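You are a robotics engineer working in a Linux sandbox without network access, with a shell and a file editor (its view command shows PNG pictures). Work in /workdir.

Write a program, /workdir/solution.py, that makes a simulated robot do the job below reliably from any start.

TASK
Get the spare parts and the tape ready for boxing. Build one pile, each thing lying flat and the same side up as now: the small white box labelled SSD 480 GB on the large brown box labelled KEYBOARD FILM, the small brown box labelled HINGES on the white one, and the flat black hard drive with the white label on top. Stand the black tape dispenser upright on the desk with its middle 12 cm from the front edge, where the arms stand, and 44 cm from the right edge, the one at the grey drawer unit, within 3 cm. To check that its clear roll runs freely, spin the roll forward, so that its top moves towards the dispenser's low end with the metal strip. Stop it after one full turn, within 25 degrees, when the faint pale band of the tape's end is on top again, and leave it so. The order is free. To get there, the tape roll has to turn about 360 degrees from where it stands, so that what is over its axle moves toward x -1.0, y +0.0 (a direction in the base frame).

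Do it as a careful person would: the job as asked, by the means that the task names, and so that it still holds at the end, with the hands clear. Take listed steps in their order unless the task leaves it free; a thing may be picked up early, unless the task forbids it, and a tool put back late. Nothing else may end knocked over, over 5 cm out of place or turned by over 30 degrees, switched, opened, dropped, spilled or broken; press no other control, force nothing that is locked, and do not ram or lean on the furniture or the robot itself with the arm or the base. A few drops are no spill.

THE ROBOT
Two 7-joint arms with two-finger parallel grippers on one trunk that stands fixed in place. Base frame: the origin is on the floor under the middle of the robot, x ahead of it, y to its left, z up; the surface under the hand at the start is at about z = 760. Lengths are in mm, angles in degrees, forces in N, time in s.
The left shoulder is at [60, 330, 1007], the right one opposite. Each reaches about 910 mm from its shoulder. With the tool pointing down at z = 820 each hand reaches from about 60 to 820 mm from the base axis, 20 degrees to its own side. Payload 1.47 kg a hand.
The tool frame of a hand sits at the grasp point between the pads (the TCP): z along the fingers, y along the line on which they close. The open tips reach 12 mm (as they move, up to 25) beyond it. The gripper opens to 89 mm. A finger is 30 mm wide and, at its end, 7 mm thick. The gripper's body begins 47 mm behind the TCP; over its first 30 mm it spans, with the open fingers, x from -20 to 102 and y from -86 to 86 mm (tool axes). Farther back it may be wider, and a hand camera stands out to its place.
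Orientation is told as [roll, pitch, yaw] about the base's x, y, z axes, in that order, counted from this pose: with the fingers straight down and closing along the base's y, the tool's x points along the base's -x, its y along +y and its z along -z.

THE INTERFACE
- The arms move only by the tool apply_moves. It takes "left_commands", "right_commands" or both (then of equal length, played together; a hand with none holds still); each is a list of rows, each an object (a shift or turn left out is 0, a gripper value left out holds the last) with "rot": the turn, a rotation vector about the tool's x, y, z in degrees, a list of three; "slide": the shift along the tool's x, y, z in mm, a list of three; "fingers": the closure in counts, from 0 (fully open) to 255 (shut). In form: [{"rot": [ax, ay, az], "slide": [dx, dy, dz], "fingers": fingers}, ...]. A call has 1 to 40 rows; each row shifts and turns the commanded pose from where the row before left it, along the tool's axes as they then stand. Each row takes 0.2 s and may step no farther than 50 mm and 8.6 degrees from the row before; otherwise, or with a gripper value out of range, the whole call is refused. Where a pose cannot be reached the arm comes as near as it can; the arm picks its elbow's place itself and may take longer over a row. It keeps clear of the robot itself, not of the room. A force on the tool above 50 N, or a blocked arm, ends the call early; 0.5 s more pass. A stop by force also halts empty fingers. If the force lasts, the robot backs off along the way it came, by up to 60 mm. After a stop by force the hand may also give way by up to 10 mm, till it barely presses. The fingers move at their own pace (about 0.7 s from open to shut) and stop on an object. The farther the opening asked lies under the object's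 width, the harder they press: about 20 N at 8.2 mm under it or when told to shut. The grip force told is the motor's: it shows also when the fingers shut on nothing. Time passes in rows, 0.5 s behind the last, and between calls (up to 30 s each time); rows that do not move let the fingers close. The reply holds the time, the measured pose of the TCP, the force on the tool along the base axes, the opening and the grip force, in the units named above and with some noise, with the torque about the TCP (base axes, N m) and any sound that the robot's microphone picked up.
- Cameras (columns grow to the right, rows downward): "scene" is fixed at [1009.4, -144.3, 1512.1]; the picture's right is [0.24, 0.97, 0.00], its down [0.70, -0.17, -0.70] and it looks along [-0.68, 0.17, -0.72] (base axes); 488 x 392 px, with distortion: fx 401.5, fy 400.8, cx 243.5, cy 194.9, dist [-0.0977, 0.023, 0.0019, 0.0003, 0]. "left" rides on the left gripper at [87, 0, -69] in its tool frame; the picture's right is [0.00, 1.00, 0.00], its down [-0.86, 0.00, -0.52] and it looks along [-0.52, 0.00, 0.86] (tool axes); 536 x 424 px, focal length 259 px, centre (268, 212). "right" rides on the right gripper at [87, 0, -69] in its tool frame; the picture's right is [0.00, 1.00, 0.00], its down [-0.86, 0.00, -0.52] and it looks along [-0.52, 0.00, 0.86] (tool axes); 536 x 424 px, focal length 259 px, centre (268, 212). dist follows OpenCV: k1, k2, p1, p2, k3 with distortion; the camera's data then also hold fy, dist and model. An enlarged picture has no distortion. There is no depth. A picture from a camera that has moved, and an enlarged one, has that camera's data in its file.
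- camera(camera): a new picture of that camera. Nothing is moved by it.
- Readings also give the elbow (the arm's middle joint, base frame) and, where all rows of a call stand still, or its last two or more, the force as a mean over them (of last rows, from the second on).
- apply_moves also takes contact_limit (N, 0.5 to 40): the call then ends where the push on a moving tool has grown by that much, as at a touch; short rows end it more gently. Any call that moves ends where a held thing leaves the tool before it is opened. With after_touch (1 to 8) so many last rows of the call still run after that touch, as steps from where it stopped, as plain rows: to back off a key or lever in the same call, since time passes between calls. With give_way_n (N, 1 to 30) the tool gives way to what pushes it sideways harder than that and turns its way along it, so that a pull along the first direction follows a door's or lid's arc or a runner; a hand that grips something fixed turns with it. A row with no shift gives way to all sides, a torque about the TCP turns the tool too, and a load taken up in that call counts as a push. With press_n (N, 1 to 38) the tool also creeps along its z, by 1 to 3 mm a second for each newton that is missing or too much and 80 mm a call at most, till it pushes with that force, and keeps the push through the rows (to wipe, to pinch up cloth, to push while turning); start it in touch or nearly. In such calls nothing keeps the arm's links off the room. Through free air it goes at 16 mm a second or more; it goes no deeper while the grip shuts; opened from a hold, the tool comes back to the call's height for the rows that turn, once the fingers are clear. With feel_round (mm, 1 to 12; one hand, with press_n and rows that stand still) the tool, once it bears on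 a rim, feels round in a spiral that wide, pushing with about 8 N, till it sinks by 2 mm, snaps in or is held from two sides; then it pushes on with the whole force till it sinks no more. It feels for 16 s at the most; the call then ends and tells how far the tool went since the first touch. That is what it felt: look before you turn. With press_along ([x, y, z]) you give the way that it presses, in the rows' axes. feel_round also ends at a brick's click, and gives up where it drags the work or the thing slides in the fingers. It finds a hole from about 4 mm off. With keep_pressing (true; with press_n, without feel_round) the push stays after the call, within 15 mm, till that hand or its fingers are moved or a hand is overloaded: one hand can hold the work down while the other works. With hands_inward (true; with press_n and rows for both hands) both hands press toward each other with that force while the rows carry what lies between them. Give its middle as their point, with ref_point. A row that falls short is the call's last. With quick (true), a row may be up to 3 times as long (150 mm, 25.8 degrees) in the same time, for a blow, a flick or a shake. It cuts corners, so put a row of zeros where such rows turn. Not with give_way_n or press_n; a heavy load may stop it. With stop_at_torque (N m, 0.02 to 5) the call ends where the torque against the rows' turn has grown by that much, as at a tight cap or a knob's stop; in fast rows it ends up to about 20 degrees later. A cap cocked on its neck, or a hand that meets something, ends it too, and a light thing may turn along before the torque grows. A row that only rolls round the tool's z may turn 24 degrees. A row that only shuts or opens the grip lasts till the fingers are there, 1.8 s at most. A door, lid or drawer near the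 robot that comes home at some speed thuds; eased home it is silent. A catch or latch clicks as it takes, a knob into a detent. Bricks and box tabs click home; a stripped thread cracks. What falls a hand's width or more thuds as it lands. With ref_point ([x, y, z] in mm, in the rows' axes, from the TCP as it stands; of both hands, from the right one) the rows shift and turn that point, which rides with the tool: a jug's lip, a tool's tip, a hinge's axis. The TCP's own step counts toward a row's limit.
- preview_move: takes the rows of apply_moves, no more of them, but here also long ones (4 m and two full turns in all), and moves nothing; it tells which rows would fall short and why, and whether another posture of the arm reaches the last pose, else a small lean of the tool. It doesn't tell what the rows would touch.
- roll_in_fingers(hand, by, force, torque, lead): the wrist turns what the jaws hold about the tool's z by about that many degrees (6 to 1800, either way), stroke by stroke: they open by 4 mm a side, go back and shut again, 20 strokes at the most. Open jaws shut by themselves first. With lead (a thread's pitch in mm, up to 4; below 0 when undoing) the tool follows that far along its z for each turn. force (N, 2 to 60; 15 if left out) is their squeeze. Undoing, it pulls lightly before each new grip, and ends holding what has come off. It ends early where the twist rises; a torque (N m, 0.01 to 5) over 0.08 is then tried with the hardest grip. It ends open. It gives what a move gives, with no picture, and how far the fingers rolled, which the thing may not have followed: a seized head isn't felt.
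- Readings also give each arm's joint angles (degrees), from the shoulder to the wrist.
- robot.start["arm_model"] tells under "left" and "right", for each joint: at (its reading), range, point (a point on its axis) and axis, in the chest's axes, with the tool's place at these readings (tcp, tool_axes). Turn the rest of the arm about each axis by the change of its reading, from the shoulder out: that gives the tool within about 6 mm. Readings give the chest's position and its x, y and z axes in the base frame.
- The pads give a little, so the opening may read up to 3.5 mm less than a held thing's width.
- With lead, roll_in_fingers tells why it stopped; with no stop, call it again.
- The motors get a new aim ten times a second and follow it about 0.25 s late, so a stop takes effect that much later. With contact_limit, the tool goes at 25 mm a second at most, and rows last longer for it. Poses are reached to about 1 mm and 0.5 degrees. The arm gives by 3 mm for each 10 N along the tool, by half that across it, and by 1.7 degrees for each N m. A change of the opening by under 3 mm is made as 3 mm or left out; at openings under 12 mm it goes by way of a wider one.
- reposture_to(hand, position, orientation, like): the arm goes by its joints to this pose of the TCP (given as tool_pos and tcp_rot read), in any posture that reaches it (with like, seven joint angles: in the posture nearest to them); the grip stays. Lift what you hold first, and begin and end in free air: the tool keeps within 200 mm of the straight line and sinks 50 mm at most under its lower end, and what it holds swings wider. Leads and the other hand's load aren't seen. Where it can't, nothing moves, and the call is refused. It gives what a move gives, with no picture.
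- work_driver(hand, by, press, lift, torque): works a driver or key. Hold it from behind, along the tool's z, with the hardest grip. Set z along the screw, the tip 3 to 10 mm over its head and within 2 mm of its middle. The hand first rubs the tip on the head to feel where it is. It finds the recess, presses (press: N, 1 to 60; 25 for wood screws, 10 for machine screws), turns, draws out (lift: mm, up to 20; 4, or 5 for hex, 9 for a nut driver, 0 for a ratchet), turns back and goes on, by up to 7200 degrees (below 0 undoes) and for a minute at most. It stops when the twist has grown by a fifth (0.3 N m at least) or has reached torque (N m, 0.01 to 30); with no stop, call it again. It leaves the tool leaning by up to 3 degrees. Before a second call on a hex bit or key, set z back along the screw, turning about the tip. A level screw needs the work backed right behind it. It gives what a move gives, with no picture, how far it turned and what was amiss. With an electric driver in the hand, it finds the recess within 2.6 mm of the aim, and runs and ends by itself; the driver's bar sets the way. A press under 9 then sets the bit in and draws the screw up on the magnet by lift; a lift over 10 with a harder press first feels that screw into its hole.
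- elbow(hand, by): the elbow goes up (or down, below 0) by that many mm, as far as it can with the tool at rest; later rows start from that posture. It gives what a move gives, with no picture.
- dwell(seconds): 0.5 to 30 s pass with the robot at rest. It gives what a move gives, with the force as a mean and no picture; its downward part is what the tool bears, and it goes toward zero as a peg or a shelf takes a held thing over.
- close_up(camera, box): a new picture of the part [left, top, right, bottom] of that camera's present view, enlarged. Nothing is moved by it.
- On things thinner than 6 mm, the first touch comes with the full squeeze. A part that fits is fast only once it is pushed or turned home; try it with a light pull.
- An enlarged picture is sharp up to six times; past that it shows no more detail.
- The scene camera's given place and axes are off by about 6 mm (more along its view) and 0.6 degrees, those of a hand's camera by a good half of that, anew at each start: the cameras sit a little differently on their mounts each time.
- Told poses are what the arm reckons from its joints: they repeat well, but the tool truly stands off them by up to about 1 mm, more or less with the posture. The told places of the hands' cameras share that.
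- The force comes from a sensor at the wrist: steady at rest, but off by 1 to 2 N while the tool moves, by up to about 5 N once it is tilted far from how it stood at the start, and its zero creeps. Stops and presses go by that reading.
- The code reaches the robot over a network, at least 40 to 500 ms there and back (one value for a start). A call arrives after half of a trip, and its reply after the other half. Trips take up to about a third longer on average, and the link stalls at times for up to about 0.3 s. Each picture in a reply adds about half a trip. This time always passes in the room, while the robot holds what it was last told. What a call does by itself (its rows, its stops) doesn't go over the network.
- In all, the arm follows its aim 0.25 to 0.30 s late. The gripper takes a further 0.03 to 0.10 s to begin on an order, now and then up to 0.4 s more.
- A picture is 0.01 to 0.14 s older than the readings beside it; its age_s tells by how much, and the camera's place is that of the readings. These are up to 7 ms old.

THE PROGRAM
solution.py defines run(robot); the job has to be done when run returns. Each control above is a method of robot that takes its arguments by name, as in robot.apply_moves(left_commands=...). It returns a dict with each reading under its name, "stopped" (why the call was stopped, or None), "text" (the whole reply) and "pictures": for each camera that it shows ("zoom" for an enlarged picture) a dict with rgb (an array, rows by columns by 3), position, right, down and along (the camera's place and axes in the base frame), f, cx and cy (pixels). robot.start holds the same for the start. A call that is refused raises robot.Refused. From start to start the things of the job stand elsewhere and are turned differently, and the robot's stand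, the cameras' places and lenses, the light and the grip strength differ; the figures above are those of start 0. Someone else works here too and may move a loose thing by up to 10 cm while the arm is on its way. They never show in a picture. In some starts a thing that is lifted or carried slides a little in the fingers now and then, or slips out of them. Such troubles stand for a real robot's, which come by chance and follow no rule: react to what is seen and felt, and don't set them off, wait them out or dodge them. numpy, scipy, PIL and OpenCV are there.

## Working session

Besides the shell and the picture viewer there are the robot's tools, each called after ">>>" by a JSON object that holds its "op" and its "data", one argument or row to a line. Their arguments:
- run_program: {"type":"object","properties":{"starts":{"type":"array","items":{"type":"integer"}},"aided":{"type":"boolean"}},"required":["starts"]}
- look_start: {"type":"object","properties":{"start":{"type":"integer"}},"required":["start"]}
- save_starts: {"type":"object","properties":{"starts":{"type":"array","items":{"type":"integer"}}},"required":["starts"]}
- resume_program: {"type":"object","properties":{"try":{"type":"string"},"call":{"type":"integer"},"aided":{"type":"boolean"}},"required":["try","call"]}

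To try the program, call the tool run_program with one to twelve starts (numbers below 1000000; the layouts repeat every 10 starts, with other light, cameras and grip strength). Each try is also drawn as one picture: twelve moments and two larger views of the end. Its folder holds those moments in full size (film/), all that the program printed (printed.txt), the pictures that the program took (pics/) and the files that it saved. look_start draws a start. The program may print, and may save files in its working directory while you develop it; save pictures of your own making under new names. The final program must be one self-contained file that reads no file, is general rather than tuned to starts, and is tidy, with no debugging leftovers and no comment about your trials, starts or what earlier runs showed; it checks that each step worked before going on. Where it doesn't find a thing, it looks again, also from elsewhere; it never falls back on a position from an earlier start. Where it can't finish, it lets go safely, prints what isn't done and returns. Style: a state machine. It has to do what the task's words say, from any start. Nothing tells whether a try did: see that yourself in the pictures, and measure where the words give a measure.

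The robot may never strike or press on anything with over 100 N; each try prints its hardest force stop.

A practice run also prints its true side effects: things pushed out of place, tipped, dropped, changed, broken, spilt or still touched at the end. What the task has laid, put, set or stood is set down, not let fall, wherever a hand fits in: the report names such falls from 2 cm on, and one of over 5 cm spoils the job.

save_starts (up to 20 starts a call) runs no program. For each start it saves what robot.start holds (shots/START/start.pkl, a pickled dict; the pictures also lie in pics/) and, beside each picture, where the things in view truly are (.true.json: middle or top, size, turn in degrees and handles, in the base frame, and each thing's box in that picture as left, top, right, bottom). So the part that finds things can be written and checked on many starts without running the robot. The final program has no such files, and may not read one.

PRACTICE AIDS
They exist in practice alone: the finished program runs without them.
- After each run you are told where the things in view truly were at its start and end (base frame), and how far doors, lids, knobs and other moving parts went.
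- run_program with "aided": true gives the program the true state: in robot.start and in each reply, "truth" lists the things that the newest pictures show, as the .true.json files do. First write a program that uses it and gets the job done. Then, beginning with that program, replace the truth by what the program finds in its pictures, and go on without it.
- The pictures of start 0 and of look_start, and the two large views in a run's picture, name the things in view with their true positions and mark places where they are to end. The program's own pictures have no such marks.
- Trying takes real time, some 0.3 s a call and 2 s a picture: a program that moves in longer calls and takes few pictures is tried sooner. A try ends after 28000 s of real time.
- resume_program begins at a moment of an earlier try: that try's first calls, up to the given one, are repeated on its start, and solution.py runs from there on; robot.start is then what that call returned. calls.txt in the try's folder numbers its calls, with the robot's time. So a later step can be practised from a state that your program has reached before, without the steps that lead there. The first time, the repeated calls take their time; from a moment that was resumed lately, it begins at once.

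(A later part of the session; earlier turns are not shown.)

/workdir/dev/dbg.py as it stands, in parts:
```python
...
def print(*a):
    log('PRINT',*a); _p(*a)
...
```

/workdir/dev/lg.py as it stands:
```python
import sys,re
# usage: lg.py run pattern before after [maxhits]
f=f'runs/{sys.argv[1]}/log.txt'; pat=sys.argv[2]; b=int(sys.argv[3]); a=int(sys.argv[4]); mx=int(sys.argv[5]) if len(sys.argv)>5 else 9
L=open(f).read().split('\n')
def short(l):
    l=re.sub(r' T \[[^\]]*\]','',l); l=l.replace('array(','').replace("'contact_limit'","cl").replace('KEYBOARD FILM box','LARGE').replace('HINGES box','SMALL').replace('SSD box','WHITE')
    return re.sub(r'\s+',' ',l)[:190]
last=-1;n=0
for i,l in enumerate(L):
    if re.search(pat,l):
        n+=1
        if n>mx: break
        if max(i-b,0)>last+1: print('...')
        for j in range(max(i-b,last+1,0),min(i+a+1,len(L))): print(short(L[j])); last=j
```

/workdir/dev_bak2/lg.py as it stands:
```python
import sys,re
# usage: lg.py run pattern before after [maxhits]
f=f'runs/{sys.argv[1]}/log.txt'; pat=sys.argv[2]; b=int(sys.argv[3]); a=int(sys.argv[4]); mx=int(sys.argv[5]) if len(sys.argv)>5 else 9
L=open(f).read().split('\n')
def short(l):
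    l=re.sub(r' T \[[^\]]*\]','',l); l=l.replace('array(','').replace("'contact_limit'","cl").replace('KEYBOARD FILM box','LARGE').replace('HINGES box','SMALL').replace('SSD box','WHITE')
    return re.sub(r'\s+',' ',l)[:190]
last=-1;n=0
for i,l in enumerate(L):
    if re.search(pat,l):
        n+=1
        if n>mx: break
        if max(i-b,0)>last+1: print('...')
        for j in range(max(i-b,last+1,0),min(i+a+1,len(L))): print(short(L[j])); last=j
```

```bash
cd /workdir && python3 dev/lg.py 023_start104 "does not hang" 14 30 | cut -c1-260; echo ------; python3 dev/lg.py 023_start102 "slipped" 12 16 | cut -c1-260
```

```text
...
 mv r 19 t 217.5 [698.3, -231.2, 971.8] [-0.3, -0.1, 180.0] F [0.2, -0.2, -0.4] gap 82.3 0.1 q [12 37 -6 64 4 79 7] 
 mv r 1 0 t 218.7 [698.2, -231.4, 971.3] [-0.3, -0.1, -180.0] F [-0.2, -0.2, -0.6] gap 88.8 0.1 q [12 37 -6 64 4 79 7] 
 locate tape dispenser [ 697.5 -230.9 760.2] 0 err [ 0.5 -0.9 0.7] 0.0 share 1.00 shift 0 views 1 # 44 cpu 0.0
 mv r 5 t 220.9 [697.3, -230.3, 890.0] [0.2, 0.0, -180.0] F [-0.1, 0.0, -0.4] gap 88.8 0.1 q [13 39 -6 75 4 66 7] 
 locate tape dispenser [ 697.5 -230.9 760.2] 0 err [ 0.5 -0.9 0.7] 0.0 share 1.00 shift 0 views 1 # 45 cpu 0.0
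 mv r 1 t 222.4 [697.3, -230.6, 890.4] [0.2, 0.1, -180.0] F [-0.4, -0.1, -0.4] gap 88.8 0.0 q [13 39 -6 75 4 66 7] 
STATE grasp t 222.4
 mv r 15 {cl: 4.0} t 226.2 [697.8, -231.2, 831.1] [-0.3, 0.0, -179.9] F [-0.2, 0.0, -0.3] gap 88.8 0.0 q [12 42 -5 79 5 59 6] 
 mv r 1 77 t 227.6 [697.4, -230.3, 831.8] [-0.5, 0.0, -179.9] F [-3.9, 2.8, 2.3] gap 73.9 22.1 q [12 42 -5 79 5 59 6] 
STATE carry t 227.6
 TRUE moved tape dispenser ([ 697., -230., 810.]), 0.0, 0) -> ([ 697., -231., 835.]), 0.0, 0)
 mv r 5 t 229.5 [697.2, -231.3, 856.5] [0.0, 0.1, -179.9] F [0.1, -0.1, -7.4] gap 73.9 21.5 q [13 40 -6 78 4 62 6] 
 TRUE moved tape dispenser ([ 697., -231., 835.]), 0.0, 0) -> ([ 582., -297., 810.]), 5.0, 0)
 mv r 9 t 232.1 [573.2, -297.4, 860.8] [-0.2, 0.6, -179.8] F [2.8, 2.3, -0.1] gap 76.4 21.9 q [ 11 15 -7 116 3 48 1] 
PRINT CARRY: the tape dispenser does not hang free in the fingers
STATE recover t 232.1
 mv r 40 {cl: 3.0} t 233.4 [571.3, -298.0, 860.8] [-0.3, 0.1, -179.8] F [-0.7, -0.1, -4.3] gap 76.4 21.8 q [ 10 15 -7 116 3 48 1] stopped in row 3 (right hand): the force on the tool changed
 mv r 1 0 t 234.6 [572.0, -298.1, 860.7] [0.3, 0.1, 179.7] F [0.1, 0.0, -0.1] gap 88.8 0.2 q [ 11 16 -8 116 2 49 2] 
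 mv r 5 t 236.4 [571.6, -298.1, 893.4] [0.3, 0.1, 179.7] F [-0.3, -0.1, -0.4] gap 88.8 0.2 q [ 11 13 -8 114 2 53 3] 
 mv r 1 0 t 237.4 [571.6, -298.1, 893.2] [0.3, 0.1, 179.7] F [-0.3, -0.1, -0.5] gap 88.8 0.0 q [ 11 13 -8 114 2 53 3] 
 mv r 5 t 239.2 [571.9, -297.6, 965.7] [0.3, 0.1, 179.7] F [-0.2, 0.2, -0.3] gap 88.8 0.1 q [ 11 8 -8 107 1 64 3] 
 mv r 1 0 t 240.2 [571.9, -297.6, 965.2] [0.3, 0.1, 179.7] F [-0.3, 0.1, -0.3] gap 88.8 0.0 q [ 11 8 -8 107 1 64 3] 
STATE check_place t 240.2
 mv r 1 t 241.2 [571.6, -297.6, 970.9] [0.3, 0.1, -179.8] F [-0.2, -0.1, -0.5] gap 88.8 0.2 q [ 11 8 -8 107 1 65 3] 
 mv r 9 t 244.2 [635.7, -361.5, 971.7] [0.4, -15.1, 135.1] F [-0.4, 0.3, 0.4] gap 88.8 0.1 q [ 2 33 -13 70 15 90 33] 
 locate tape dispenser [ 580.3 -298. 760.2] 6 err [ 0.3 -1. 0.7] 0.5 share 1.00 shift 9 views 2 # 47 cpu 0.1
STATE choose t 244.2
STATE read_roll t 244.2
 mv r 9 t 247.3 [592.3, -296.0, 970.9] [0.1, 0.0, -174.3] F [-0.3, -0.2, -0.6] gap 88.8 0.1 q [ 9 12 -6 101 1 67 -3] 
 locate tape dispenser [ 580.8 -298. 760.2] 5 err [ 0.8 -1. 0.7] 0.1 share 1.00 shift 0 views 1 # 48 cpu 0.0
 band 0.0
 turned 0.0 true 0.9
STATE stroke_roll t 247.3
 mv r 1 255 t 249.8 [592.4, -296.1, 970.8] [0.0, -0.1, -174.4] F [-0.2, -0.1, -0.1] gap 0.0 17.6 q [ 9 12 -6 101 1 67 -3] 
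 mv r 5 t 251.6 [604.5, -295.7, 895.5] [0.0, -0.2, -175.0] F [0.0, 0.1, -0.5] gap 0.0 18.1 q [ 9 18 -6 105 2 56 -3] 
 mv r 10 {cl: 2.0} t 254.1 [605.0, -295.5, 886.1] [0.0, -0.1, -175.0] F [-0.5, 0.6, 0.2] gap 0.0 16.0 q [ 9 19 -6 106 2 55 -3] stopped in row 8 (right hand): the force on the tool changed by
 mv r 7 {'press_n': 3.0} t 256.3 [581.2, -297.7, 886.0] [0.1, 0.1, -174.9] F [-0.5, 0.5, 3.0] gap 0.0 15.9 q [ 9 15 -6 112 2 53 -3] 
 mv r 5 t 258.1 [580.3, -297.8, 903.7] [0.0, -0.1, -174.9] F [-0.2, -0.1, -0.6] gap 0.0 17.8 q [ 9 14 -6 111 2 56 -3] 
STATE read_roll t 258.1
 mv r 2 t 259.2 [580.1, -297.9, 933.6] [0.0, -0.1, -175.0] F [0.0, -0.2, -0.4] gap 0.0 17.6 q [ 9 12 -6 108 1 60 -2] 
 mv r 1 t 260.2 [592.2, -297.0, 970.0] [0.0, -0.2, -175.0] F [-0.1, -0.3, -0.8] gap 0.0 17.8 q [ 9 12 -6 101 1 67 -2] 
 locate tape dispenser [ 580.8 -298. 760.2] 5 err [ 0.8 -1. 0.7] 0.1 share 1.00 shift 0 views 1 # 50 cpu 0.0
 band None
 turned 41.1 true 42.6
STATE stroke_roll t 260.2
------
...
 mv r 7 t 143.5 [404.8, -215.0, 797.6] [0.2, -0.2, 137.5] F [-0.1, -0.5, -0.3] gap 81.9 0.0 q [ 5 -1 13 150 0 31 61] 
 locate hard drive [ 405.3 -214.3 760.7] -42 err [ 1.3 -1.3 0.7] 0.5 share 0.94 shift 0 views 1 # 32 cpu 0.1
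 mv r 1 t 144.7 [405.2, -214.9, 799.5] [0.1, -0.1, 137.5] F [0.0, -0.6, -0.1] gap 81.9 0.1 q [ 5 -1 13 150 1 31 60] 
STATE grasp t 144.7
 mv r 15 {cl: 2.5} t 148.3 [405.4, -214.7, 775.3] [0.1, -0.1, 137.5] F [-0.5, -0.7, 1.0] gap 81.9 0.1 q [ 5 3 13 151 -2 26 62] stopped in row 15 (right hand): the force on the tool changed b
 mv r 2 t 149.3 [405.8, -214.5, 779.1] [-0.3, 0.3, 137.5] F [-0.1, -0.5, -0.1] gap 81.9 0.1 q [ 5 2 13 151 -2 26 62] 
 mv r 1 88 t 150.4 [405.7, -214.8, 779.2] [-0.2, 0.2, 137.5] F [-0.4, -1.3, 0.4] gap 70.0 28.0 q [ 5 2 13 151 -2 26 62] 
STATE carry t 150.4
 TRUE moved hard drive ([ 404., -213., 764.]), 137.0, 0) -> ([ 404., -213., 789.]), 137.0, 0)
 mv r 5 t 152.1 [405.7, -214.3, 804.0] [0.0, -0.1, 137.4] F [0.0, -0.4, -1.3] gap 70.0 27.8 q [ 5 -2 13 150 1 32 60] 
 TRUE moved hard drive ([ 404., -213., 789.]), 137.0, 0) -> ([ 414., -200., 764.]), 135.0, 0)
 mv r 16 t 153.5 [443.6, -168.6, 838.0] [0.2, -0.1, 127.8] F [0.3, -0.6, -0.1] gap 58.1 0.0 q [ 8 2 15 138 -1 40 76] stopped in row 5 (right hand): the held thing left the tool; the commande
PRINT CARRY: the hard drive has slipped from the fingers
STATE recover t 153.5
 mv r 1 0 t 154.8 [443.4, -168.5, 838.3] [0.1, -0.1, 127.9] F [-0.1, -0.7, -0.3] gap 88.7 0.1 q [ 8 2 15 138 -1 40 76] 
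 mv r 7 t 156.8 [443.7, -168.4, 965.5] [0.0, 0.0, 127.8] F [0.1, -0.8, 0.0] gap 88.7 0.1 q [ 8 -10 14 128 3 62 73] 
 mv r 1 0 t 157.7 [443.6, -168.5, 965.6] [0.1, -0.1, 127.9] F [0.0, -0.6, 0.0] gap 88.7 0.1 q [ 8 -10 14 128 3 62 73] 
STATE check_place t 157.7
 mv r 1 t 158.6 [443.8, -168.4, 935.6] [0.1, -0.1, 127.9] F [-0.1, -0.4, -0.1] gap 88.7 0.1 q [ 8 -8 15 131 2 57 73] 
 mv r 9 t 161.2 [431.9, -258.7, 935.9] [0.2, -15.2, 82.6] F [0.2, -0.4, -0.2] gap 88.7 0.0 q [ -1 -17 4 141 20 55 89] 
 locate hard drive [ 415. -202.2 760.7] -44 err [ 1. -2.2 0.7] 0.7 share 0.92 shift 44 views 2 # 34 cpu 1.4
STATE choose t 161.2
 move hard drive [ 415. -202.2 760.7] -44 -> [586.7 -3.3 867.7] 272 right 0 0.0 0.6 0 room 58.2 cpu 0.1
STATE approach t 161.2
 mv r 32 t 169.9 [415.3, -201.9, 935.3] [-0.1, -0.1, -44.1] F [-0.1, -0.2, -0.2] gap 88.7 0.1 q [ 25 -16 -5 138 -2 57 -115] 
 mv r 1 19 t 171.0 [415.4, -202.1, 935.4] [-0.1, -0.1, -44.1] F [-0.1, -0.5, -0.3] gap 81.9 0.1 q [ 25 -16 -5 138 -2 57 -115] 
 locate hard drive [ 414. -201.2 760.7] -44 err [-0. -1.2 0.7] 0.7 share 1.00 shift 1 views 1 # 35 cpu 0.0
 mv r 7 t 173.3 [413.8, -200.9, 799.1] [-0.1, 0.0, -44.1] F [0.1, -0.6, -0.2] gap 81.9 0.1 q [ 25 1 -5 148 0 31 -116] 
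 locate hard drive [ 413.8 -200.8 760.7] -44 err [-0.2 -0.8 0.7] 0.7 share 0.98 shift 0 views 1 # 36 cpu 0.0
```

View /workdir/runs/023_start104/film.png

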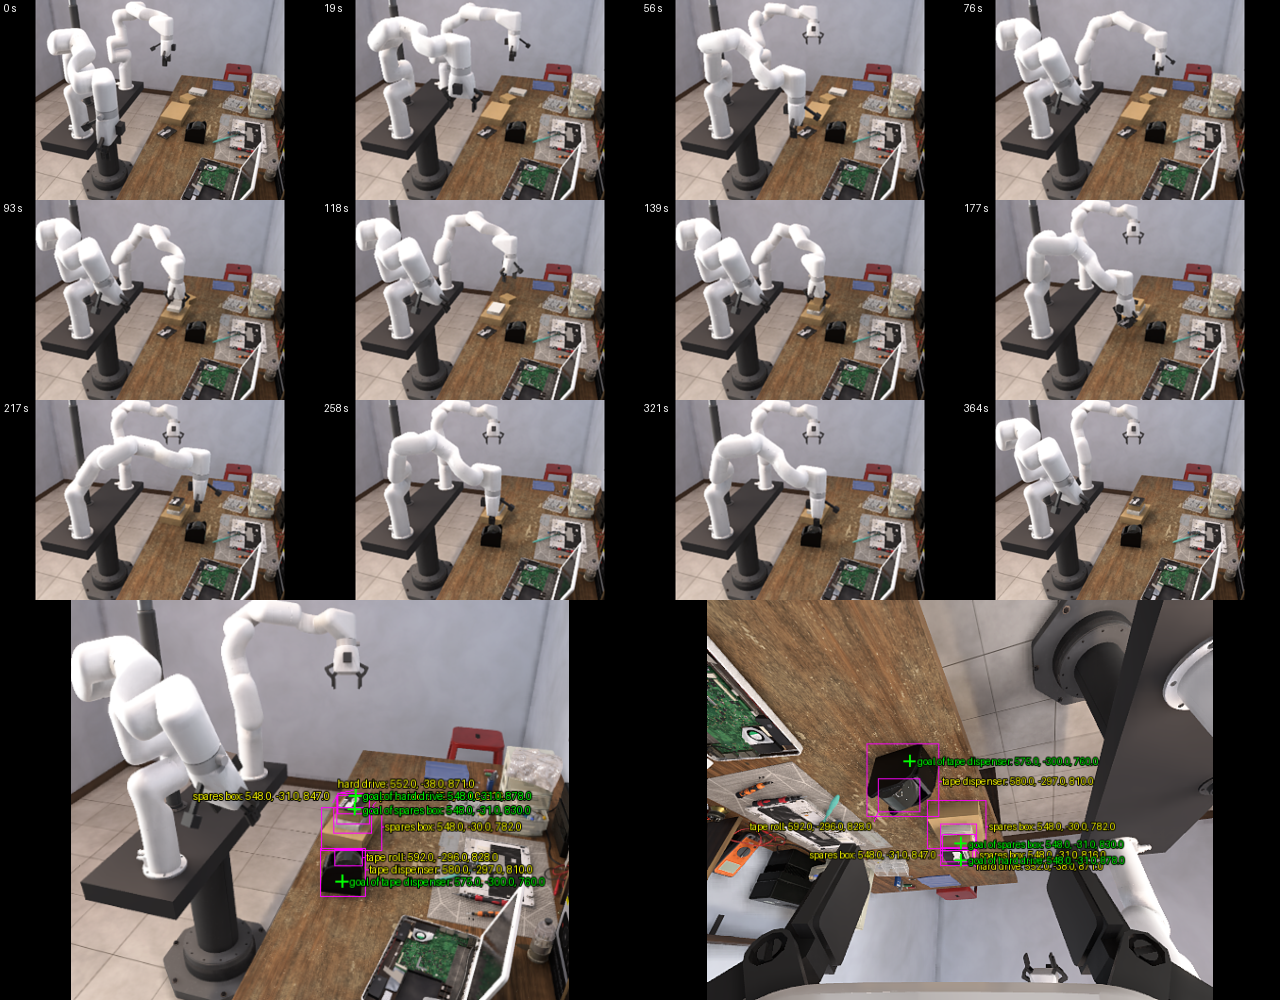

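```bash
cd /workdir && python3 dev/lg.py 023_start104 "pile has been" 14 34 | cut -c1-240
```

```text
...
 locate hard drive [ 538. -221.9 760.2] 67 err [ 1. -1.9 0.2] 0.9 share 1.00 shift 0 views 1 # 31 cpu 0.0
 mv r 7 t 166.4 [529.3, -239.9, 798.0] [-0.2, 0.0, -113.0] F [-0.3, 0.2, -0.4] gap 82.0 0.1 q [ 11 17 0 126 0 37 -56] 
 locate hard drive [ 537.5 -220.9 760.2] 66 err [ 0.5 -0.9 0.2] 0.5 share 0.92 shift 1 views 1 # 32 cpu 0.0
 mv r 1 t 168.1 [529.0, -239.0, 798.3] [0.1, -0.2, -113.4] F [0.0, 0.4, -0.3] gap 82.0 0.0 q [ 11 17 0 126 0 37 -55] 
STATE grasp t 168.1
 mv r 14 {cl: 2.5} t 171.8 [529.9, -239.2, 774.9] [0.0, -0.2, -113.4] F [-0.1, 0.0, 0.4] gap 82.0 0.2 q [ 11 20 0 127 0 34 -55] stopped in row 14 (right hand): the force on the tool changed 
 mv r 2 t 172.9 [529.0, -239.1, 779.2] [0.1, -0.2, -113.4] F [-0.1, 0.2, -0.4] gap 82.0 0.1 q [ 11 19 0 127 0 34 -55] 
 mv r 1 88 t 174.2 [529.1, -239.0, 779.3] [0.0, -0.2, -113.4] F [-0.2, 0.1, 0.0] gap 70.0 21.8 q [ 11 19 0 127 0 34 -55] 
STATE carry t 174.2
 TRUE moved hard drive ([ 537., -220., 764.]), 247.0, 0) -> ([ 537., -220., 834.]), 247.0, 0)
 mv r 8 t 176.6 [528.9, -239.4, 849.2] [0.1, -0.2, -113.4] F [0.1, -0.2, -1.4] gap 70.0 22.2 q [ 11 11 0 125 0 45 -55] 
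 TRUE moved hard drive ([ 537., -220., 834.]), 247.0, 0) -> ([547., -30., 896.]), 263.0, 0)
 mv r 12 t 179.8 [544.6, -50.8, 911.5] [-0.1, 0.2, -96.7] F [0.3, -0.3, -1.1] gap 70.0 21.7 q [ 22 20 10 101 -4 60 -51] 
 locate LARGE [552. -38.2 760.2] 83 err [ 4. -8.2 0.7] -0.4 share 0.70 shift 9 views 2 # 35 cpu 3.4
PRINT The pile has been moved; following it.
STATE carry t 179.8
 mv r 1 t 185.4 [544.6, -51.1, 911.1] [-0.1, 0.2, -96.8] F [0.2, -0.3, -1.2] gap 70.0 21.6 q [ 22 20 10 101 -4 60 -51] 
 TRUE moved hard drive ([547., -30., 896.]), 263.0, 0) -> ([552., -38., 896.]), 263.0, 0)
 mv r 1 t 186.4 [548.9, -58.5, 911.1] [0.0, -0.3, -97.2] F [-0.2, -0.1, -1.3] gap 70.0 21.7 q [ 21 20 9 100 -4 60 -51] 
 locate LARGE [551.8 -38.7 760.2] 83 err [ 3.8 -8.7 0.7] -0.2 share 0.73 shift 1 views 2 # 38 cpu 3.3
 stays SMALL [552. -38.7 827.2] 263 err [ 4. -7.7 0.2] -0.3 share 0.82 of 78 # 38
STATE set_down t 186.4
 TRUE moved hard drive ([552., -38., 896.]), 263.0, 0) -> ([552., -38., 878.]), 263.0, 0)
 mv r 4 {cl: 3.0} t 192.7 [549.5, -58.4, 893.5] [0.0, -0.3, -97.2] F [0.1, 0.2, -1.3] gap 70.0 22.1 q [ 21 21 9 102 -4 57 -51] 
 TRUE moved hard drive ([552., -38., 878.]), 263.0, 0) -> ([552., -38., 871.]), 263.0, 0)
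 mv r 9 {cl: 3.0} t 194.9 [549.7, -58.2, 886.4] [0.0, -0.2, -97.2] F [0.0, 0.0, 0.1] gap 70.0 22.1 q [ 21 22 9 102 -4 56 -51] stopped in row 7 (right hand): the force on the tool changed by 
 locate LARGE [551.8 -38.2 760.2] 83 err [ 3.8 -8.2 0.7] -0.2 share 0.75 shift 0 views 2 # 41 cpu 3.1
 stays SMALL [552. -38.7 827.2] 263 err [ 4. -7.7 0.2] -0.3 share 1.00 of 32 # 41
 mv r 1 19 t 200.6 [549.7, -58.1, 886.3] [0.0, -0.2, -97.2] F [-0.1, 0.1, -0.4] gap 82.3 0.1 q [ 21 22 9 102 -4 56 -51] 
 mv r 2 t 201.8 [549.0, -58.7, 909.2] [0.0, -0.2, -97.2] F [0.1, -0.1, -0.4] gap 82.3 0.1 q [ 21 20 9 101 -4 60 -51] 
STATE check_place t 201.8
 mv r 1 t 202.9 [549.8, -59.1, 935.8] [0.1, -0.2, -97.2] F [0.2, 0.2, -0.2] gap 82.3 0.1 q [ 21 19 10 98 -4 63 -51] 
 mv r 2 t 204.1 [551.1, -38.8, 983.9] [0.0, -0.2, -97.2] F [0.1, -0.2, -0.2] gap 82.3 0.0 q [ 22 20 10 89 -4 72 -50] 
 mv r 9 t 207.2 [496.2, 32.8, 985.4] [0.2, -14.9, -52.6] F [0.5, -0.3, -1.1] gap 82.3 0.0 q [ 31 20 17 89 -21 75 -73] 
 locate LARGE [548.5 -31.2 760.2] 83 err [ 0.5 -1.2 0.7] 0.2 share 0.84 shift 8 views 2 # 43 cpu 3.7
 locate hard drive [551.1 -35.7 867.2] 441 err [-0.9 2.3 0.2] -1.6 share 0.84 shift 5 views 2 # 43 cpu 1.5
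STATE choose t 207.2
 move tape dispenser [ 697.5 -231.4 760.2] 0 -> [ 571.3 -298.5 760.2] 0 right 180 0.0 55.0 0 room 86.5 cpu 0.0
STATE approach t 207.2
 mv r 19 t 217.5 [698.3, -231.2, 971.8] [-0.3, -0.1, 180.0] F [0.2, -0.2, -0.4] gap 82.3 0.1 q [12 37 -6 64 4 79 7] 
 mv r 1 0 t 218.7 [698.2, -231.4, 971.3] [-0.3, -0.1, -180.0] F [-0.2, -0.2, -0.6] gap 88.8 0.1 q [12 37 -6 64 4 79 7] 
 locate tape dispenser [ 697.5 -230.9 760.2] 0 err [ 0.5 -0.9 0.7] 0.0 share 1.00 shift 0 views 1 # 44 cpu 0.0
 mv r 5 t 220.9 [697.3, -230.3, 890.0] [0.2, 0.0, -180.0] F [-0.1, 0.0, -0.4] gap 88.8 0.1 q [13 39 -6 75 4 66 7] 
 locate tape dispenser [ 697.5 -230.9 760.2] 0 err [ 0.5 -0.9 0.7] 0.0 share 1.00 shift 0 views 1 # 45 cpu 0.0
 mv r 1 t 222.4 [697.3, -230.6, 890.4] [0.2, 0.1, -180.0] F [-0.4, -0.1, -0.4] gap 88.8 0.0 q [13 39 -6 75 4 66 7] 
STATE grasp t 222.4
 mv r 15 {cl: 4.0} t 226.2 [697.8, -231.2, 831.1] [-0.3, 0.0, -179.9] F [-0.2, 0.0, -0.3] gap 88.8 0.0 q [12 42 -5 79 5 59 6] 
 mv r 1 77 t 227.6 [697.4, -230.3, 831.8] [-0.5, 0.0, -179.9] F [-3.9, 2.8, 2.3] gap 73.9 22.1 q [12 42 -5 79 5 59 6] 
STATE carry t 227.6
```

```bash
cd /workdir && cat dev/p1_vision.py | sed -n 1,420p
```

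```text
# ---------------------------------------------------------------- vision

# Shares of a thing's edges that must show: to stop looking, to believe a new place, to keep the old one.
CLEARLY, SURELY, LIKELY = 0.85, 0.65, 0.5
# The changes of a pose that are tried in one round of fitting.
FLAT_TRIALS, TUMBLED_TRIALS = lattice(*[(-1, 1, 13)] * 3), lattice(*[(-1, 1, 3)] * 6)


def step(value, width):
    """A soft 0-to-1 step at value = 0."""
    return np.clip(0.5 + value / (2 * width), 0, 1)


def sample(image, pixels):
    pixels = pixels.astype(np.float32)
    flat = pixels.reshape(-1, pixels.shape[-2], 2)
    values = cv2.remap(image, flat, None, cv2.INTER_LINEAR, borderMode=cv2.BORDER_CONSTANT)
    return values.reshape(pixels.shape[:-1] + image.shape[2:])


class Lens:
    """What is learnt about one hand camera: how it sits on its mount, and how the wood looks in it."""

    def __init__(self):
        self.shift, self.twist = np.zeros(3), np.zeros(3)
        self.wood = None


class View:
    """A picture with its camera, and the solids (fingers, load, other hand) that block it."""

    def __init__(self, picture, lens, solids):
        self.lens = lens
        self.told_eye = np.array(picture["position"], float)
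        self.told_axes = np.array([picture[key] for key in ("right", "down", "along")], float).T
        self.focus, self.centre = picture["f"], np.array([picture["cx"], picture["cy"]]) - 0.5
        self.rgb = np.asarray(picture["rgb"], np.float32)
        logs = np.log(cv2.GaussianBlur(self.rgb, (0, 0), 0.7) + 8)
        self.light, self.warmth = logs.mean(2), logs[..., 0] - logs[..., 2]
        self.detail = self.light - cv2.GaussianBlur(self.light, (0, 0), 2.5)
        self.grain = cv2.GaussianBlur(np.abs(self.detail), (0, 0), 2)
        self.colour = np.dstack([self.light, self.warmth])
        self.materials = None
        self.free = np.zeros(self.light.shape, np.float32)
        self.free[2:-2, 2:-2] = 1
        self.set_mount()
        for solid in solids:
            ahead = solid[(solid - self.eye) @ self.axes[:, 2] > 10]
            if len(ahead) >= 3:
                outline = cv2.convexHull(self.project(ahead).round().astype(np.int32))
                cv2.fillConvexPoly(self.free, outline, 0)
        self.free = cv2.erode(self.free, np.ones((7, 7), np.uint8))

    def set_mount(self):
        self.eye = self.told_eye + self.told_axes @ self.lens.shift
        self.axes = self.told_axes @ Rotation.from_rotvec(self.lens.twist, degrees=True).as_matrix()

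    def project(self, points):
        seen = (points - self.eye) @ self.axes
        pixels = seen[..., :2] / np.maximum(seen[..., 2:], 1e-3) * self.focus + self.centre
        return np.clip(pixels, -2e4, 2e4)

    def shows(self, points, things=()):
        """Which of the points are in the picture and hidden neither by the robot nor by the things."""
        clear = sample(self.free, self.project(points)) > 0.99
        for thing in things:
            clear &= ~thing.hides(points, self.eye)
        return clear

    def overlooks(self, points, things=()):
        """Which of the points it shows from high enough above to judge their colour."""
        rays = self.eye - points
        return self.shows(points, things) & (rays[:, 2] > 0.55 * np.linalg.norm(rays, axis=1))

    def on_plane(self, pixels, z):
        rays = np.c_[(pixels - self.centre) / self.focus, np.ones(len(pixels))] @ self.axes.T
        return self.eye + rays * (z - self.eye[2]) / rays[:, 2:]

    def wood_pixels(self):
        """Light, warmth and grain of the pixels that look like the desk's wood."""
        warm = (self.free > 0) & (self.warmth > 0.3) & (self.grain > 0.012)
        return np.c_[self.light[warm], self.warmth[warm], self.grain[warm]]

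    def looks(self, kind):
        """How much each pixel looks like the given material, from 0 to 1."""
        if self.materials is None:
            self.materials = self.sort_pixels()
        return self.materials[kind]

    def sort_pixels(self):
        light, warmth, grain = self.lens.wood
        pixels = self.wood_pixels()
        if len(pixels) > 0.1 * self.light.size:
            light = np.median(pixels[:, 0])
        light, warmth = self.light - light, self.warmth - warmth
        warm = step(warmth + 0.23, 0.08) * step(light + 1.0, 0.2)
        grey = (1 - warm) * step(warmth + 0.8, 0.1)
        smooth = step(0.55 - self.grain / grain, 0.15)
        materials = {"warm": warm, "wood": warm * (1 - smooth), "grey": grey,
                     "card": warm * smooth * step(light - 0.05, 0.1),
                     "white": grey * smooth * step(light - 0.3, 0.1),
                     "pale": grey * step(light - 0.3, 0.1),
                     "dark": grey * step(0.3 - light, 0.1), "light": light}
        return {kind: share.astype(np.float32) for kind, share in materials.items()}


def plane_grid(x_range, y_range, z, cell):
    xs, ys = np.meshgrid(np.arange(*x_range, cell), np.arange(*y_range, cell), indexing="ij")
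    return np.dstack([xs, ys, np.full(xs.shape, z)])


def seen_on(views, kind, points):
    """The mean look of points over the views that show them, and the weight of those views."""
    total, weight = np.zeros(points.shape[:-1], np.float32), np.zeros(points.shape[:-1], np.float32)
    for view in views:
        pixels = view.project(points)
        rays = view.eye - points
        steepness = np.clip(rays[..., 2] / np.linalg.norm(rays, axis=-1), 0, 1) ** 4
        share = sample(view.free, pixels) * steepness
        total += share * sample(view.looks(kind), pixels)
        weight += share
    return total / np.maximum(weight, 1e-6), weight


def match_grain(views, z):
    """Pixels of the same spot of wood in two views: a list of (view, view, pixels, pixels)."""
    cell, half, reach = 1.5, 14, 9
    grid = plane_grid((250, 950), (-850, 750), z, cell)
    flats = []
    for view in views:
        pixels = view.project(grid)
        near = np.linalg.norm(grid[..., :2] - view.eye[:2], axis=-1) < 1.1 * (view.eye[2] - z)
        light = sample(view.light, pixels)
        detail = cv2.GaussianBlur(light, (0, 0), 0.8) - cv2.GaussianBlur(light, (0, 0), 3)
        wood = sample(view.looks("wood") * view.free, pixels) * near
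        flats.append((detail, cv2.blur(wood, (2 * half + 1,) * 2) > 0.8))
    matches, margin = [], half + reach
    for (i, (first, good_i)), (j, (second, good_j)) in itertools.combinations(enumerate(flats), 2):
        spots = np.argwhere((good_i & good_j)[margin:-margin:16, margin:-margin:16]) * 16 + margin
        here, there = [], []
        for row, col in spots[::1 + len(spots) // 80]:
            patch = first[row - half:row + half + 1, col - half:col + half + 1]
            area = second[row - margin:row + margin + 1, col - margin:col + margin + 1]
            likeness = cv2.matchTemplate(area, patch, cv2.TM_CCOEFF_NORMED)
            r, c = np.unravel_index(likeness.argmax(), likeness.shape)
            if likeness[r, c] > 0.6 and 0 < r < 2 * reach and 0 < c < 2 * reach:
                lag = [r - reach + peak_offset(likeness[r - 1:r + 2, c]),
                       c - reach + peak_offset(likeness[r, c - 1:c + 2]), 0]
                here.append(grid[row, col])
                there.append(grid[row, col] + cell * np.array(lag))
        if len(here) >= 4:
            matches.append((views[i], views[j], views[i].project(np.array(here)),
                            views[j].project(np.array(there))))
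    return matches


def peak_offset(three):
    return 0.5 * (three[0] - three[2]) / min(three[0] - 2 * three[1] + three[2], -1e-9)


def calibrate(views, z, z_doubt):
    """Finds the cameras' mount errors and the desk's height from the wood's grain seen twice.

    Returns that height, or None if there is too little grain or the views do not agree.
    """
    lenses = list({id(view.lens): view.lens for view in views}.values())
    for lens in lenses:
        lens.wood = np.median(np.vstack([v.wood_pixels() for v in views if v.lens is lens]), axis=0)
    matches = match_grain(views, z)
    if sum(len(match[2]) for match in matches) < 60:
        return None
    spreads = np.array([2.5, 2.5, 2.5, 0.3, 0.3, 0.3] * len(lenses) + [z_doubt])

    def mismatch(values):
        values = values * spreads
        for lens, own in zip(lenses, values[:-1].reshape(-1, 6)):
            lens.shift, lens.twist = own[:3], own[3:]
        for view in views:
            view.set_mount()
        height = z + values[-1]
        return np.concatenate([(a.on_plane(p, height) - b.on_plane(q, height))[:, :2].ravel()
                               for a, b, p, q in matches])

    def cost(values):
        errors = mismatch(values)
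        return np.r_[np.sign(errors) * np.sqrt(np.log1p(errors ** 2)) / 3, values]

    best = least_squares(cost, np.zeros(len(spreads))).x
    return z + best[-1] * z_doubt if np.median(np.abs(mismatch(best))) < 1.5 else None


def border_line(warm, seen, grid):
    """The straight border where, down the rows of the maps, the floor ends and a stretch of wood begins."""
    def mean_from(share, rows):
        sums = np.cumsum(np.pad(share * seen, ((1, rows - 1), (0, 0))), axis=0)
        return (sums[rows:] - sums[:-rows]) / rows

    span = 8
    rise = mean_from(1 - warm, span)[:-span] + mean_from(warm, span)[span:]
    rise[mean_from(warm, 60)[span:] < 0.8] = 0
    points = []
    for col in range(rise.shape[1]):
        rows = np.flatnonzero(rise[:, col] > 1.7)
        if len(rows):
            row = rows[0] + rise[rows[0]:rows[0] + span, col].argmax() + span
            points.append((grid[row, col, :2] + grid[row - 1, col, :2]) / 2)
    points = np.array(points)
    if len(points) < 40:
        return None
    pairs = np.random.default_rng(0).integers(len(points), size=(200, 2))
    best = np.zeros(len(points), bool)
    for a, b in points[pairs]:
        length = np.linalg.norm(b - a)
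        if length > 50:
            close = np.abs((points - a) @ np.array([a[1] - b[1], b[0] - a[0]])) < 3 * length
            best = close if close.sum() > best.sum() else best
    if best.sum() < max(40, 0.5 * len(points)):
        return None
    middle = points[best].mean(0)
    return middle, np.linalg.svd(points[best] - middle, full_matrices=False)[2][0]


def find_desk(views, z):
    """The desk, from its front and right edges against the floor, or None."""
    grid = plane_grid((200, 900), (-1000, 600), z, 2.0)
    warm, weight = seen_on(views, "warm", grid)
    front = border_line(warm, weight > 0.05, grid)
    if front is None:
        return None
    inward = np.array([front[1][1], -front[1][0]]) * np.sign(front[1][1])
    # A camera in front of the desk sees its front face too, so the edge is taken from the others.
    above = [view for view in views if (view.eye[:2] - front[0]) @ inward > 10]
    warm, weight = seen_on(above, "warm", grid)
    front = border_line(warm, weight > 0.05, grid) or front
    depth = (grid[..., :2] - front[0]) @ inward
    strip = (weight > 0.05) & (depth > 10) & (depth < 240) & (grid[..., 1] < -350)
    right = border_line(warm.T, strip.T, grid.transpose(1, 0, 2))
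    if right is None or abs(front[1] @ right[1]) > 0.08:
        return None
    corner = front[0] + front[1] * ((right[0] - front[0]) @ front[1])
    return Desk(np.append(corner, z), wrap(bearing(front[1]) + 90, 180))


def edges_of(name):
    """A thing's edges in its own frame: (start, end, how far inside the silhouette it still shows)."""
    def ring(points, depth):
        return [(a, b, depth) for a, b in zip(points, points[1:] + points[:1])]

    if name == DISPENSER:
        edges = ring(list(METAL_STRIP), math.inf)
        for side in (-1, 1):
            edges += [(a, b, 5.0 if min(a[2], b[2]) > 60 else 0.4)
                      for a, b, _ in ring([(x, side * WALL_Y, z) for x, z in WALL_OUTLINE], 0)]
            rim = [roll_point(angle, side * ROLL_WIDTH / 2) for angle in (-36, 0, 36)]
            edges += ring(rim, math.inf)[:2]
        return edges + [((x, -WALL_Y, z), (x, WALL_Y, z), 0.4) for x, z in (WALL_OUTLINE[0], (51, 24))]
    length, width, height = SIZES[name]
    plan = [(sx * length / 2, sy * width / 2) for sx, sy in ((-1, -1), (1, -1), (1, 1), (-1, 1))]
    return (ring([(x, y, height) for x, y in plan], math.inf) + ring([(x, y, 0) for x, y in plan], 0.4)
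            + [((x, y, 0), (x, y, height), 0.4) for x, y in plan])


def roll_point(angle, across):
    """A point on the tape roll in the dispenser's frame, turned forward from the top by the angle."""
    angle = math.radians(angle)
    return AXLE + [-ROLL_RADIUS * math.sin(angle), across, ROLL_RADIUS * math.cos(angle)]


def edge_pieces(thing, view, others):
    """The thing's edges that the view shows, cut into pieces of eight points each."""
    edges = edges_of(thing.name)
    ends = thing.to_base([(a, b) for a, b, _ in edges])
    if ((ends - view.eye) @ view.axes[:, 2]).min() < 15:
        return np.zeros((0, 8, 3))
    pixels = view.project(ends)
    outline = cv2.convexHull(pixels.reshape(-1, 2).astype(np.float32))
    pieces = []
    for (a, b), (p, q), (_, _, depth) in zip(ends, pixels, edges):
        inside = cv2.pointPolygonTest(outline, tuple(map(float, (p + q) / 2)), True)
        if np.linalg.norm(q - p) > 5 and inside * np.linalg.norm(a - view.eye) / view.focus < depth:
            count = max(1, round(np.linalg.norm(b - a) / 22))
            shares = np.linspace(0.04, 0.96, count * 8).reshape(count, 8, 1)
            pieces.extend(a + shares * (b - a))
    pieces = np.array(pieces).reshape(-1, 8, 3)
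    return pieces[view.shows(pieces, others).all(1)] if len(pieces) else pieces


def edge_evidence(thing, views, others, reach):
    """For each visible edge piece: the contrast across it at each half step out to the reach,
    how many steps it moves with each change of the thing's pose, and its weight."""
    offsets = np.arange(-2 * reach - 2, 2 * reach + 3) / 2
    nudged = [thing.changed(change) for change in np.diag(thing.leverage)]
    evidence = [(np.zeros((0, 4 * reach + 1), np.float32), np.zeros((0, len(nudged))), np.zeros(0))]
    for view in views:
        pieces = edge_pieces(thing, view, others)
        if not len(pieces):
            continue
        pixels, middles = view.project(pieces), pieces.mean(1)
        pace = max(1.0, 0.8 * view.focus / np.linalg.norm(view.eye - middles.mean(0)))
        along = pixels[:, -1] - pixels[:, 0]
        lengths = np.linalg.norm(along, axis=1)
        normals = np.c_[-along[:, 1], along[:, 0]] / lengths[:, None]
        moved = view.project(np.array([other.to_base(thing.to_own(middles)) for other in nudged]))
        slopes = ((moved - view.project(middles)) * normals).sum(2).T
        spots = pixels[:, :, None] + normals[:, None, None] * pace * offsets[:, None]
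        colour, free = sample(view.colour, spots).mean(1), sample(view.free, spots).min(1) > 0.99
        contrast = np.linalg.norm(colour[:, 4:] - colour[:, :-4], axis=2) * (free[:, 4:] & free[:, :-4])
        evidence.append((contrast, slopes / pace, np.sqrt(lengths / pace)))
    return [np.concatenate(parts) for parts in zip(*evidence)]


def fit_edges(thing, views, others, play):
    """The thing, moved by about the play at most, so that its edges lie on those of the pictures."""
    trials = FLAT_TRIALS if thing.flat else TUMBLED_TRIALS
    for span in (span for span in ((18, 9, 3, 1) if thing.flat else (12, 9, 6, 4, 3, 2, 1)) if span <= play):
        reach = 4 + 3 * span
        contrast, slopes, weights = edge_evidence(thing, views, others, reach)
        if not len(weights):
            break
        places = np.clip(2 * (span * slopes @ trials.T + reach), 0, contrast.shape[1] - 1.001)
        blur = span // 6 if thing.flat else span // 2
        strength = cv2.dilate(np.sqrt(contrast + 0.02), np.ones((1, 2 * blur + 1), np.uint8))
        index, rows = places.astype(int), np.arange(len(strength))[:, None]
        values = strength[rows, index] + (places - index) * (strength[rows, index + 1] - strength[rows, index])
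        best = trials[(weights @ values - 1e-2 * np.abs(trials).sum(1)).argmax()]
        thing = thing.changed(span * best * thing.leverage)
    return thing


def edge_tally(things, rest, views):
    """The weight of the things' edges that the pictures bear out, the weight of all their visible
    edges, and whether the former fix the first thing's position and turn."""
    borne_weight, all_weight, fixed = 0.0, 0.0, False
    for thing in things:
        others = [other for other in things + rest if other is not thing]
        contrast, slopes, weights = edge_evidence(thing, views, others, 4)
        near = contrast[:, 6:11].max(1)
        borne = (near > 0.09) & (near > 0.4 * contrast.max(1))
        borne_weight, all_weight = borne_weight + weights[borne].sum(), all_weight + weights.sum()
        if thing is things[0]:
            hold = slopes[borne, :3] / np.linalg.norm(slopes[borne, :2], axis=1, keepdims=True)
            fixed = np.linalg.eigvalsh(hold.T @ hold)[0] > 0.25
    return borne_weight, all_weight, fixed


def mean_look(kind, points, views, others):
    """The mean look of those points that the views overlook, or None if they are too few."""
    values = []
    for view in views:
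        values.extend(sample(view.looks(kind), view.project(points))[view.overlooks(points, others)])
    return float(np.mean(values)) if len(values) >= 6 else None


def top_points(thing, inset):
    x, y = thing.size[:2] / 2 - inset
    height = AXLE[2] if thing.name == DISPENSER else thing.size[2]
    return thing.to_base(lattice((-x, x, 23), (-y, y, 15), (height, height, 1)))


def shown_share(thing, views, others):
    """The share of the thing's top that at least one view overlooks."""
    return float(np.any([view.overlooks(top_points(thing, 0), others) for view in views], axis=0).mean())


def likeness(thing, views, others):
    """How well the thing's visible top has that thing's colours and marks, from 0 to 1."""
    def look(kind, points, unseen=0.0):
        value = mean_look(kind, points, views, others)
        return unseen if value is None else value

    def patches(which, sign):
        return thing.to_base(np.vstack([lattice((x0, x1, 7), (y0, y1, 4), (thing.size[2], thing.size[2], 1))
                                        for x0, x1, y0, y1 in which]) * [sign, sign, 1])

    if thing.name == DRIVE:
        label = max(look("light", patches(LABEL_PATCHES, sign), -9) - look("light", patches(BLACK_PATCHES, sign), 9)
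                    for sign in (-1, 1))
        return float(step(look("grey", top_points(thing, 4)) - 0.6, 0.2) * step(label - 0.4, 0.15))
    if thing.name == DISPENSER:
        (x0, y0, z0), _, (x1, y1, z1), _ = METAL_STRIP
        strip = lattice((x0 + 2, x1 - 2, 2), (y0 + 5, y1 - 5, 8), ((z0 + z1) / 2, (z0 + z1) / 2, 1))
        shine = look("light", thing.to_base(strip), 9) - look("light", thing.to_base(strip + [11, 0, 0]), 0)
        return float(step(look("grey", top_points(thing, 4)) - 0.6, 0.2) * step(shine - 0.4, 0.3))
    if thing.name == WHITE:
        return float(step(look("pale", top_points(thing, 4)) - 0.5, 0.25))
    return float(step(look("card", top_points(thing, 10)) - 0.4, 0.25))


def candidates(name, views, desk, level, allowed):
    """Likely places of a thing that lies at this level: where a patch of its size has its colour."""
    cell = 3.0
    length, width, height = SIZES[name]
    kind, inset = {LARGE: ("card", 6), SMALL: ("card", 6), WHITE: ("white", 6),
                   DRIVE: ("grey", 0), DISPENSER: ("dark", 0)}[name]
    grid = plane_grid((desk.corner[0] - 120, desk.corner[0] + 560), (desk.corner[1] - 60, 800),
                      level + min(height, 60), cell)
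    own = desk.to_own(grid)
    possible = allowed(grid) & (own[..., 0] > 0) & (own[..., 0] < 440) & (own[..., 1] > 0)
    if not possible.any():
        return []
    rows, cols = np.nonzero(possible)
    window = np.s_[max(rows.min() - 50, 0):rows.max() + 50, max(cols.min() - 50, 0):cols.max() + 50]
    grid, possible = grid[window], possible[window]
    look, weight = seen_on(views, kind, grid)
    known = (weight > 0.02).astype(np.float32)
    ticks = np.arange(-48, 49) * cell
    best, best_yaw = np.full(look.shape, -1.0), np.zeros(look.shape)
    for yaw in range(-90, 90, 6):
        spots = np.dstack(np.meshgrid(ticks, ticks, indexing="ij")) @ turn_z(yaw)[:2, :2]
        beyond = np.maximum(np.abs(spots[..., 0]) - length / 2, np.abs(spots[..., 1]) - width / 2) + inset
        means = []
        for patch in (beyond < 0, (beyond > 2) & (beyond < 20)):
            patch = patch.astype(np.float32) / patch.sum()
            means.append(cv2.filter2D(look * known, -1, patch) / np.maximum(cv2.filter2D(known, -1, patch), 0.6))
        score = np.where(possible, means[0] - means[1], -1)
        best_yaw[score > best] = yaw
        best = np.maximum(best, score)
    found = []
    while len(found) < 4 and best.max() > 0.2:
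```

```bash
cd /workdir && sed -n 420,620p dev/p1_vision.py
```

```text
    while len(found) < 4 and best.max() > 0.2:
        row, col = np.unravel_index(best.argmax(), best.shape)
        found.append(Thing(name, np.append(grid[row, col, :2], level), best_yaw[row, col]))
        best[np.linalg.norm(grid - grid[row, col], axis=-1) < 30] = -1
    return found


def guesses(name, views, desk, others, near, radius):
    """Rough places where the thing may be, on the desk or on one of the boxes."""
    bases = [other for other in others if other.name in PILE[:PILE.index(name)]] if name in PILE else []
    for base in [None] + bases:
        level = base.top if base else desk.z

        def allowed(grid):
            fits = np.linalg.norm(grid[..., :2] - near[:2], axis=-1) < radius
            for other in others:
                inside = (np.abs(other.to_own(grid)[..., :2]) < other.size[:2] / 2).all(-1)
                if other is base:
                    fits &= inside
                elif other.foot[2] < level + 3 < other.top:
                    fits &= ~inside
            return fits

        for guess in candidates(name, views, desk, level, allowed):
            for turn in (0, 90, 180, 270) if name == DISPENSER else (0, 90) if name == SMALL else (0,):
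                yield replace(guess, yaw=wrap(guess.yaw + turn))


def leaning_guesses(fallen, others, desk):
    """Rough poses in which a thing that came down about here may lean on one of the others."""
    for x, y, turn in lattice((-90, 90, 9), (-90, 90, 9), (-80, 80, 9)):
        guess = fallen.laid(desk.z).changed([x, y, turn])
        for other in (other for other in others if other.foot[2] < desk.z + 3):
            own = other.to_own(guess.foot)[:2]
            away = other.axes[:, :2] @ (own - np.clip(own, -other.size[:2] / 2, other.size[:2] / 2))
            gap = np.linalg.norm(away)
            if 0 < gap < guess.size[0] / 2:
                for angle in (25, 50):
                    tipped = replace(guess, tilt=tuple(np.cross(UP, away)[:2] * angle / gap))
                    yield replace(tipped, foot=tipped.foot + UP * (desk.z - tipped.bottom))
                break


def hardly_tipped(thing, others, desk):
    """Whether a tumbled pose is as good as flat on the desk or on a box."""
    levels = [desk.z] + [other.top for other in others if thing.laid(other.top).rests_on(other)]
    return 0 < math.hypot(*thing.tilt) < 8 and any(abs(thing.foot[2] - level) < 8 for level in levels)


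def locate(name, old, others, views, desk, radius=170.0, fallen=False):
    """Where the thing is now, followed by what rests on it; None if the views do not show it.

    Each possible place is rated by how much better the pictures' edges are explained with the
    thing there than without it, so that it cannot borrow the edges of the other things.
    """
    riders = old.riders(others) if old else []
    rest = [other for other in others if other.name not in [rider.name for rider in riders]]
    borne_without, all_without, _ = edge_tally(rest, [], views)
    options = []

    def group_at(thing):
        return [thing] + [rider.carried(old, thing) for rider in riders]

    def consider(guess, play):
        group = group_at(fit_edges(guess, views, rest + group_at(guess)[1:], play))
        borne, visible, fixed = edge_tally(group, rest, views)
        if not fixed or hardly_tipped(group[0], rest, desk):
            return
        borne_rest, all_rest, _ = edge_tally(rest, group, views)
        gain = borne + borne_rest - borne_without - (visible + all_rest - all_without) / 2
        look = 1.0 if name == LARGE else likeness(group[0], views, rest)
        if not guess.flat:
            # A sloping top catches the light differently, so its colour counts for little.
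            look = 0.8 + 0.2 * look
        sure = look * min(borne / visible, 0.5 + gain / visible)
        if guess is old and play <= 3:
            if borne / visible > LIKELY and look > 0.3:
                options.append((gain + 0.1 * visible, sure, group))
        elif sure > SURELY and (name == LARGE or shown_share(group[0], views, rest) > 0.4):
            options.append((gain, sure, group))

    def best():
        return max(options, key=lambda option: option[0], default=(0.0, 0.0, None))

    if old:
        consider(old, 3)
        consider(old, 18)
    if best()[1] < CLEARLY:
        for guess in guesses(name, views, desk, rest, old.foot if old else desk.corner, radius):
            consider(guess, 18)
    if best()[1] < CLEARLY and old and name == LARGE:
        # Under a pile or a load it shows too little colour to be picked out, so its edges are sought all round.
        for x, y, turn in lattice((-102, 102, 7), (-102, 102, 7), (-9, 9, 2)):
            consider(replace(old, foot=old.foot + [x, y, 0], yaw=old.yaw + turn), 18)
    if best()[1] < CLEARLY and fallen:
        for guess in leaning_guesses(old, rest, desk):
            consider(guess, 18)
    return best()[2]


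def stays(thing, views, others):
    """Whether the views, which need not show its top, still show the thing's edges where they should be."""
    borne, visible, _ = edge_tally([fit_edges(thing, views, others, 3)], others, views)
    return borne >= 0.4 * visible


def band_angle(dispenser, view):
    """How far forward of the top the pale band is, or None if the view does not show it."""
    angles = np.arange(-150, 151)
    across = np.linspace(-0.4, 0.4, 25) * ROLL_WIDTH
    points = dispenser.to_base([[roll_point(angle, y) for y in across] for angle in angles])
    middles = points[:, len(across) // 2]
    rays = view.eye - middles
    facing = ((middles - dispenser.to_base(AXLE)) * rays).sum(1) / ROLL_RADIUS / np.linalg.norm(rays, axis=1)
    usable = (facing > 0.3) & view.shows(points).all(1)
    light = sample(view.light, view.project(points))
    # The band's ends are sharp and run right across the roll, which glints do not.
    jumps = np.clip(np.roll(light, -2, axis=0) - np.roll(light, 2, axis=0), -1.2, 1.2).mean(1) * usable
    rise, fall = (0.8 * np.max([np.roll(edge, k) for k in (-1, 0, 1)], axis=0) + 0.2 * edge for edge in (jumps, -jumps))
    scores = (rise[:-BAND_WIDTH] + fall[BAND_WIDTH:]) / 2 * (usable[:-BAND_WIDTH] & usable[BAND_WIDTH:])
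    return float(angles[scores.argmax()] + BAND_WIDTH / 2) if scores.max() > 0.34 else None
```

```bash
cd /workdir && cat dev/shw.py; python3 dev/shw.py /tmp/a.png 3 023_start104:33 023_start104:34 023_start104:35; grep -h "locate LARGE" runs/014_start*/log.txt runs/022_start*/log.txt runs/023_start*/log.txt | awk '{print}' | python3 -c "
import sys,re,numpy as np
E=[]
for l in sys.stdin:
    m=re.search(r'err \[(.*?)\] (\S+) share (\S+)',l)
    if m:
        e=np.array([float(x) for x in m.group(1).split()]); E.append((np.hypot(*e[:2]),float(m.group(3)),l.strip()))
E.sort(reverse=True)
print(len(E))
for e in E[:14]: print(e[2][:150])
"
```

```text
import sys,pickle,numpy as np,cv2
# shw.py OUT COLS run:idx ...
ims=[]
for a in sys.argv[3:]:
    r,i=a.split(':'); v=pickle.load(open(f'runs/{r}/views.pkl','rb'))['views'][int(i)]
    im=cv2.resize(np.array(v[0]['rgb'])[...,::-1],(536,424)).copy(); cv2.putText(im,a,(5,15),0,0.5,(0,0,255),1); ims.append(im)
c=int(sys.argv[2]); ims+= [ims[0]*0]*(-len(ims)%c)
cv2.imwrite(sys.argv[1],np.vstack([np.hstack(ims[i:i+c]) for i in range(0,len(ims),c)]))
0
```

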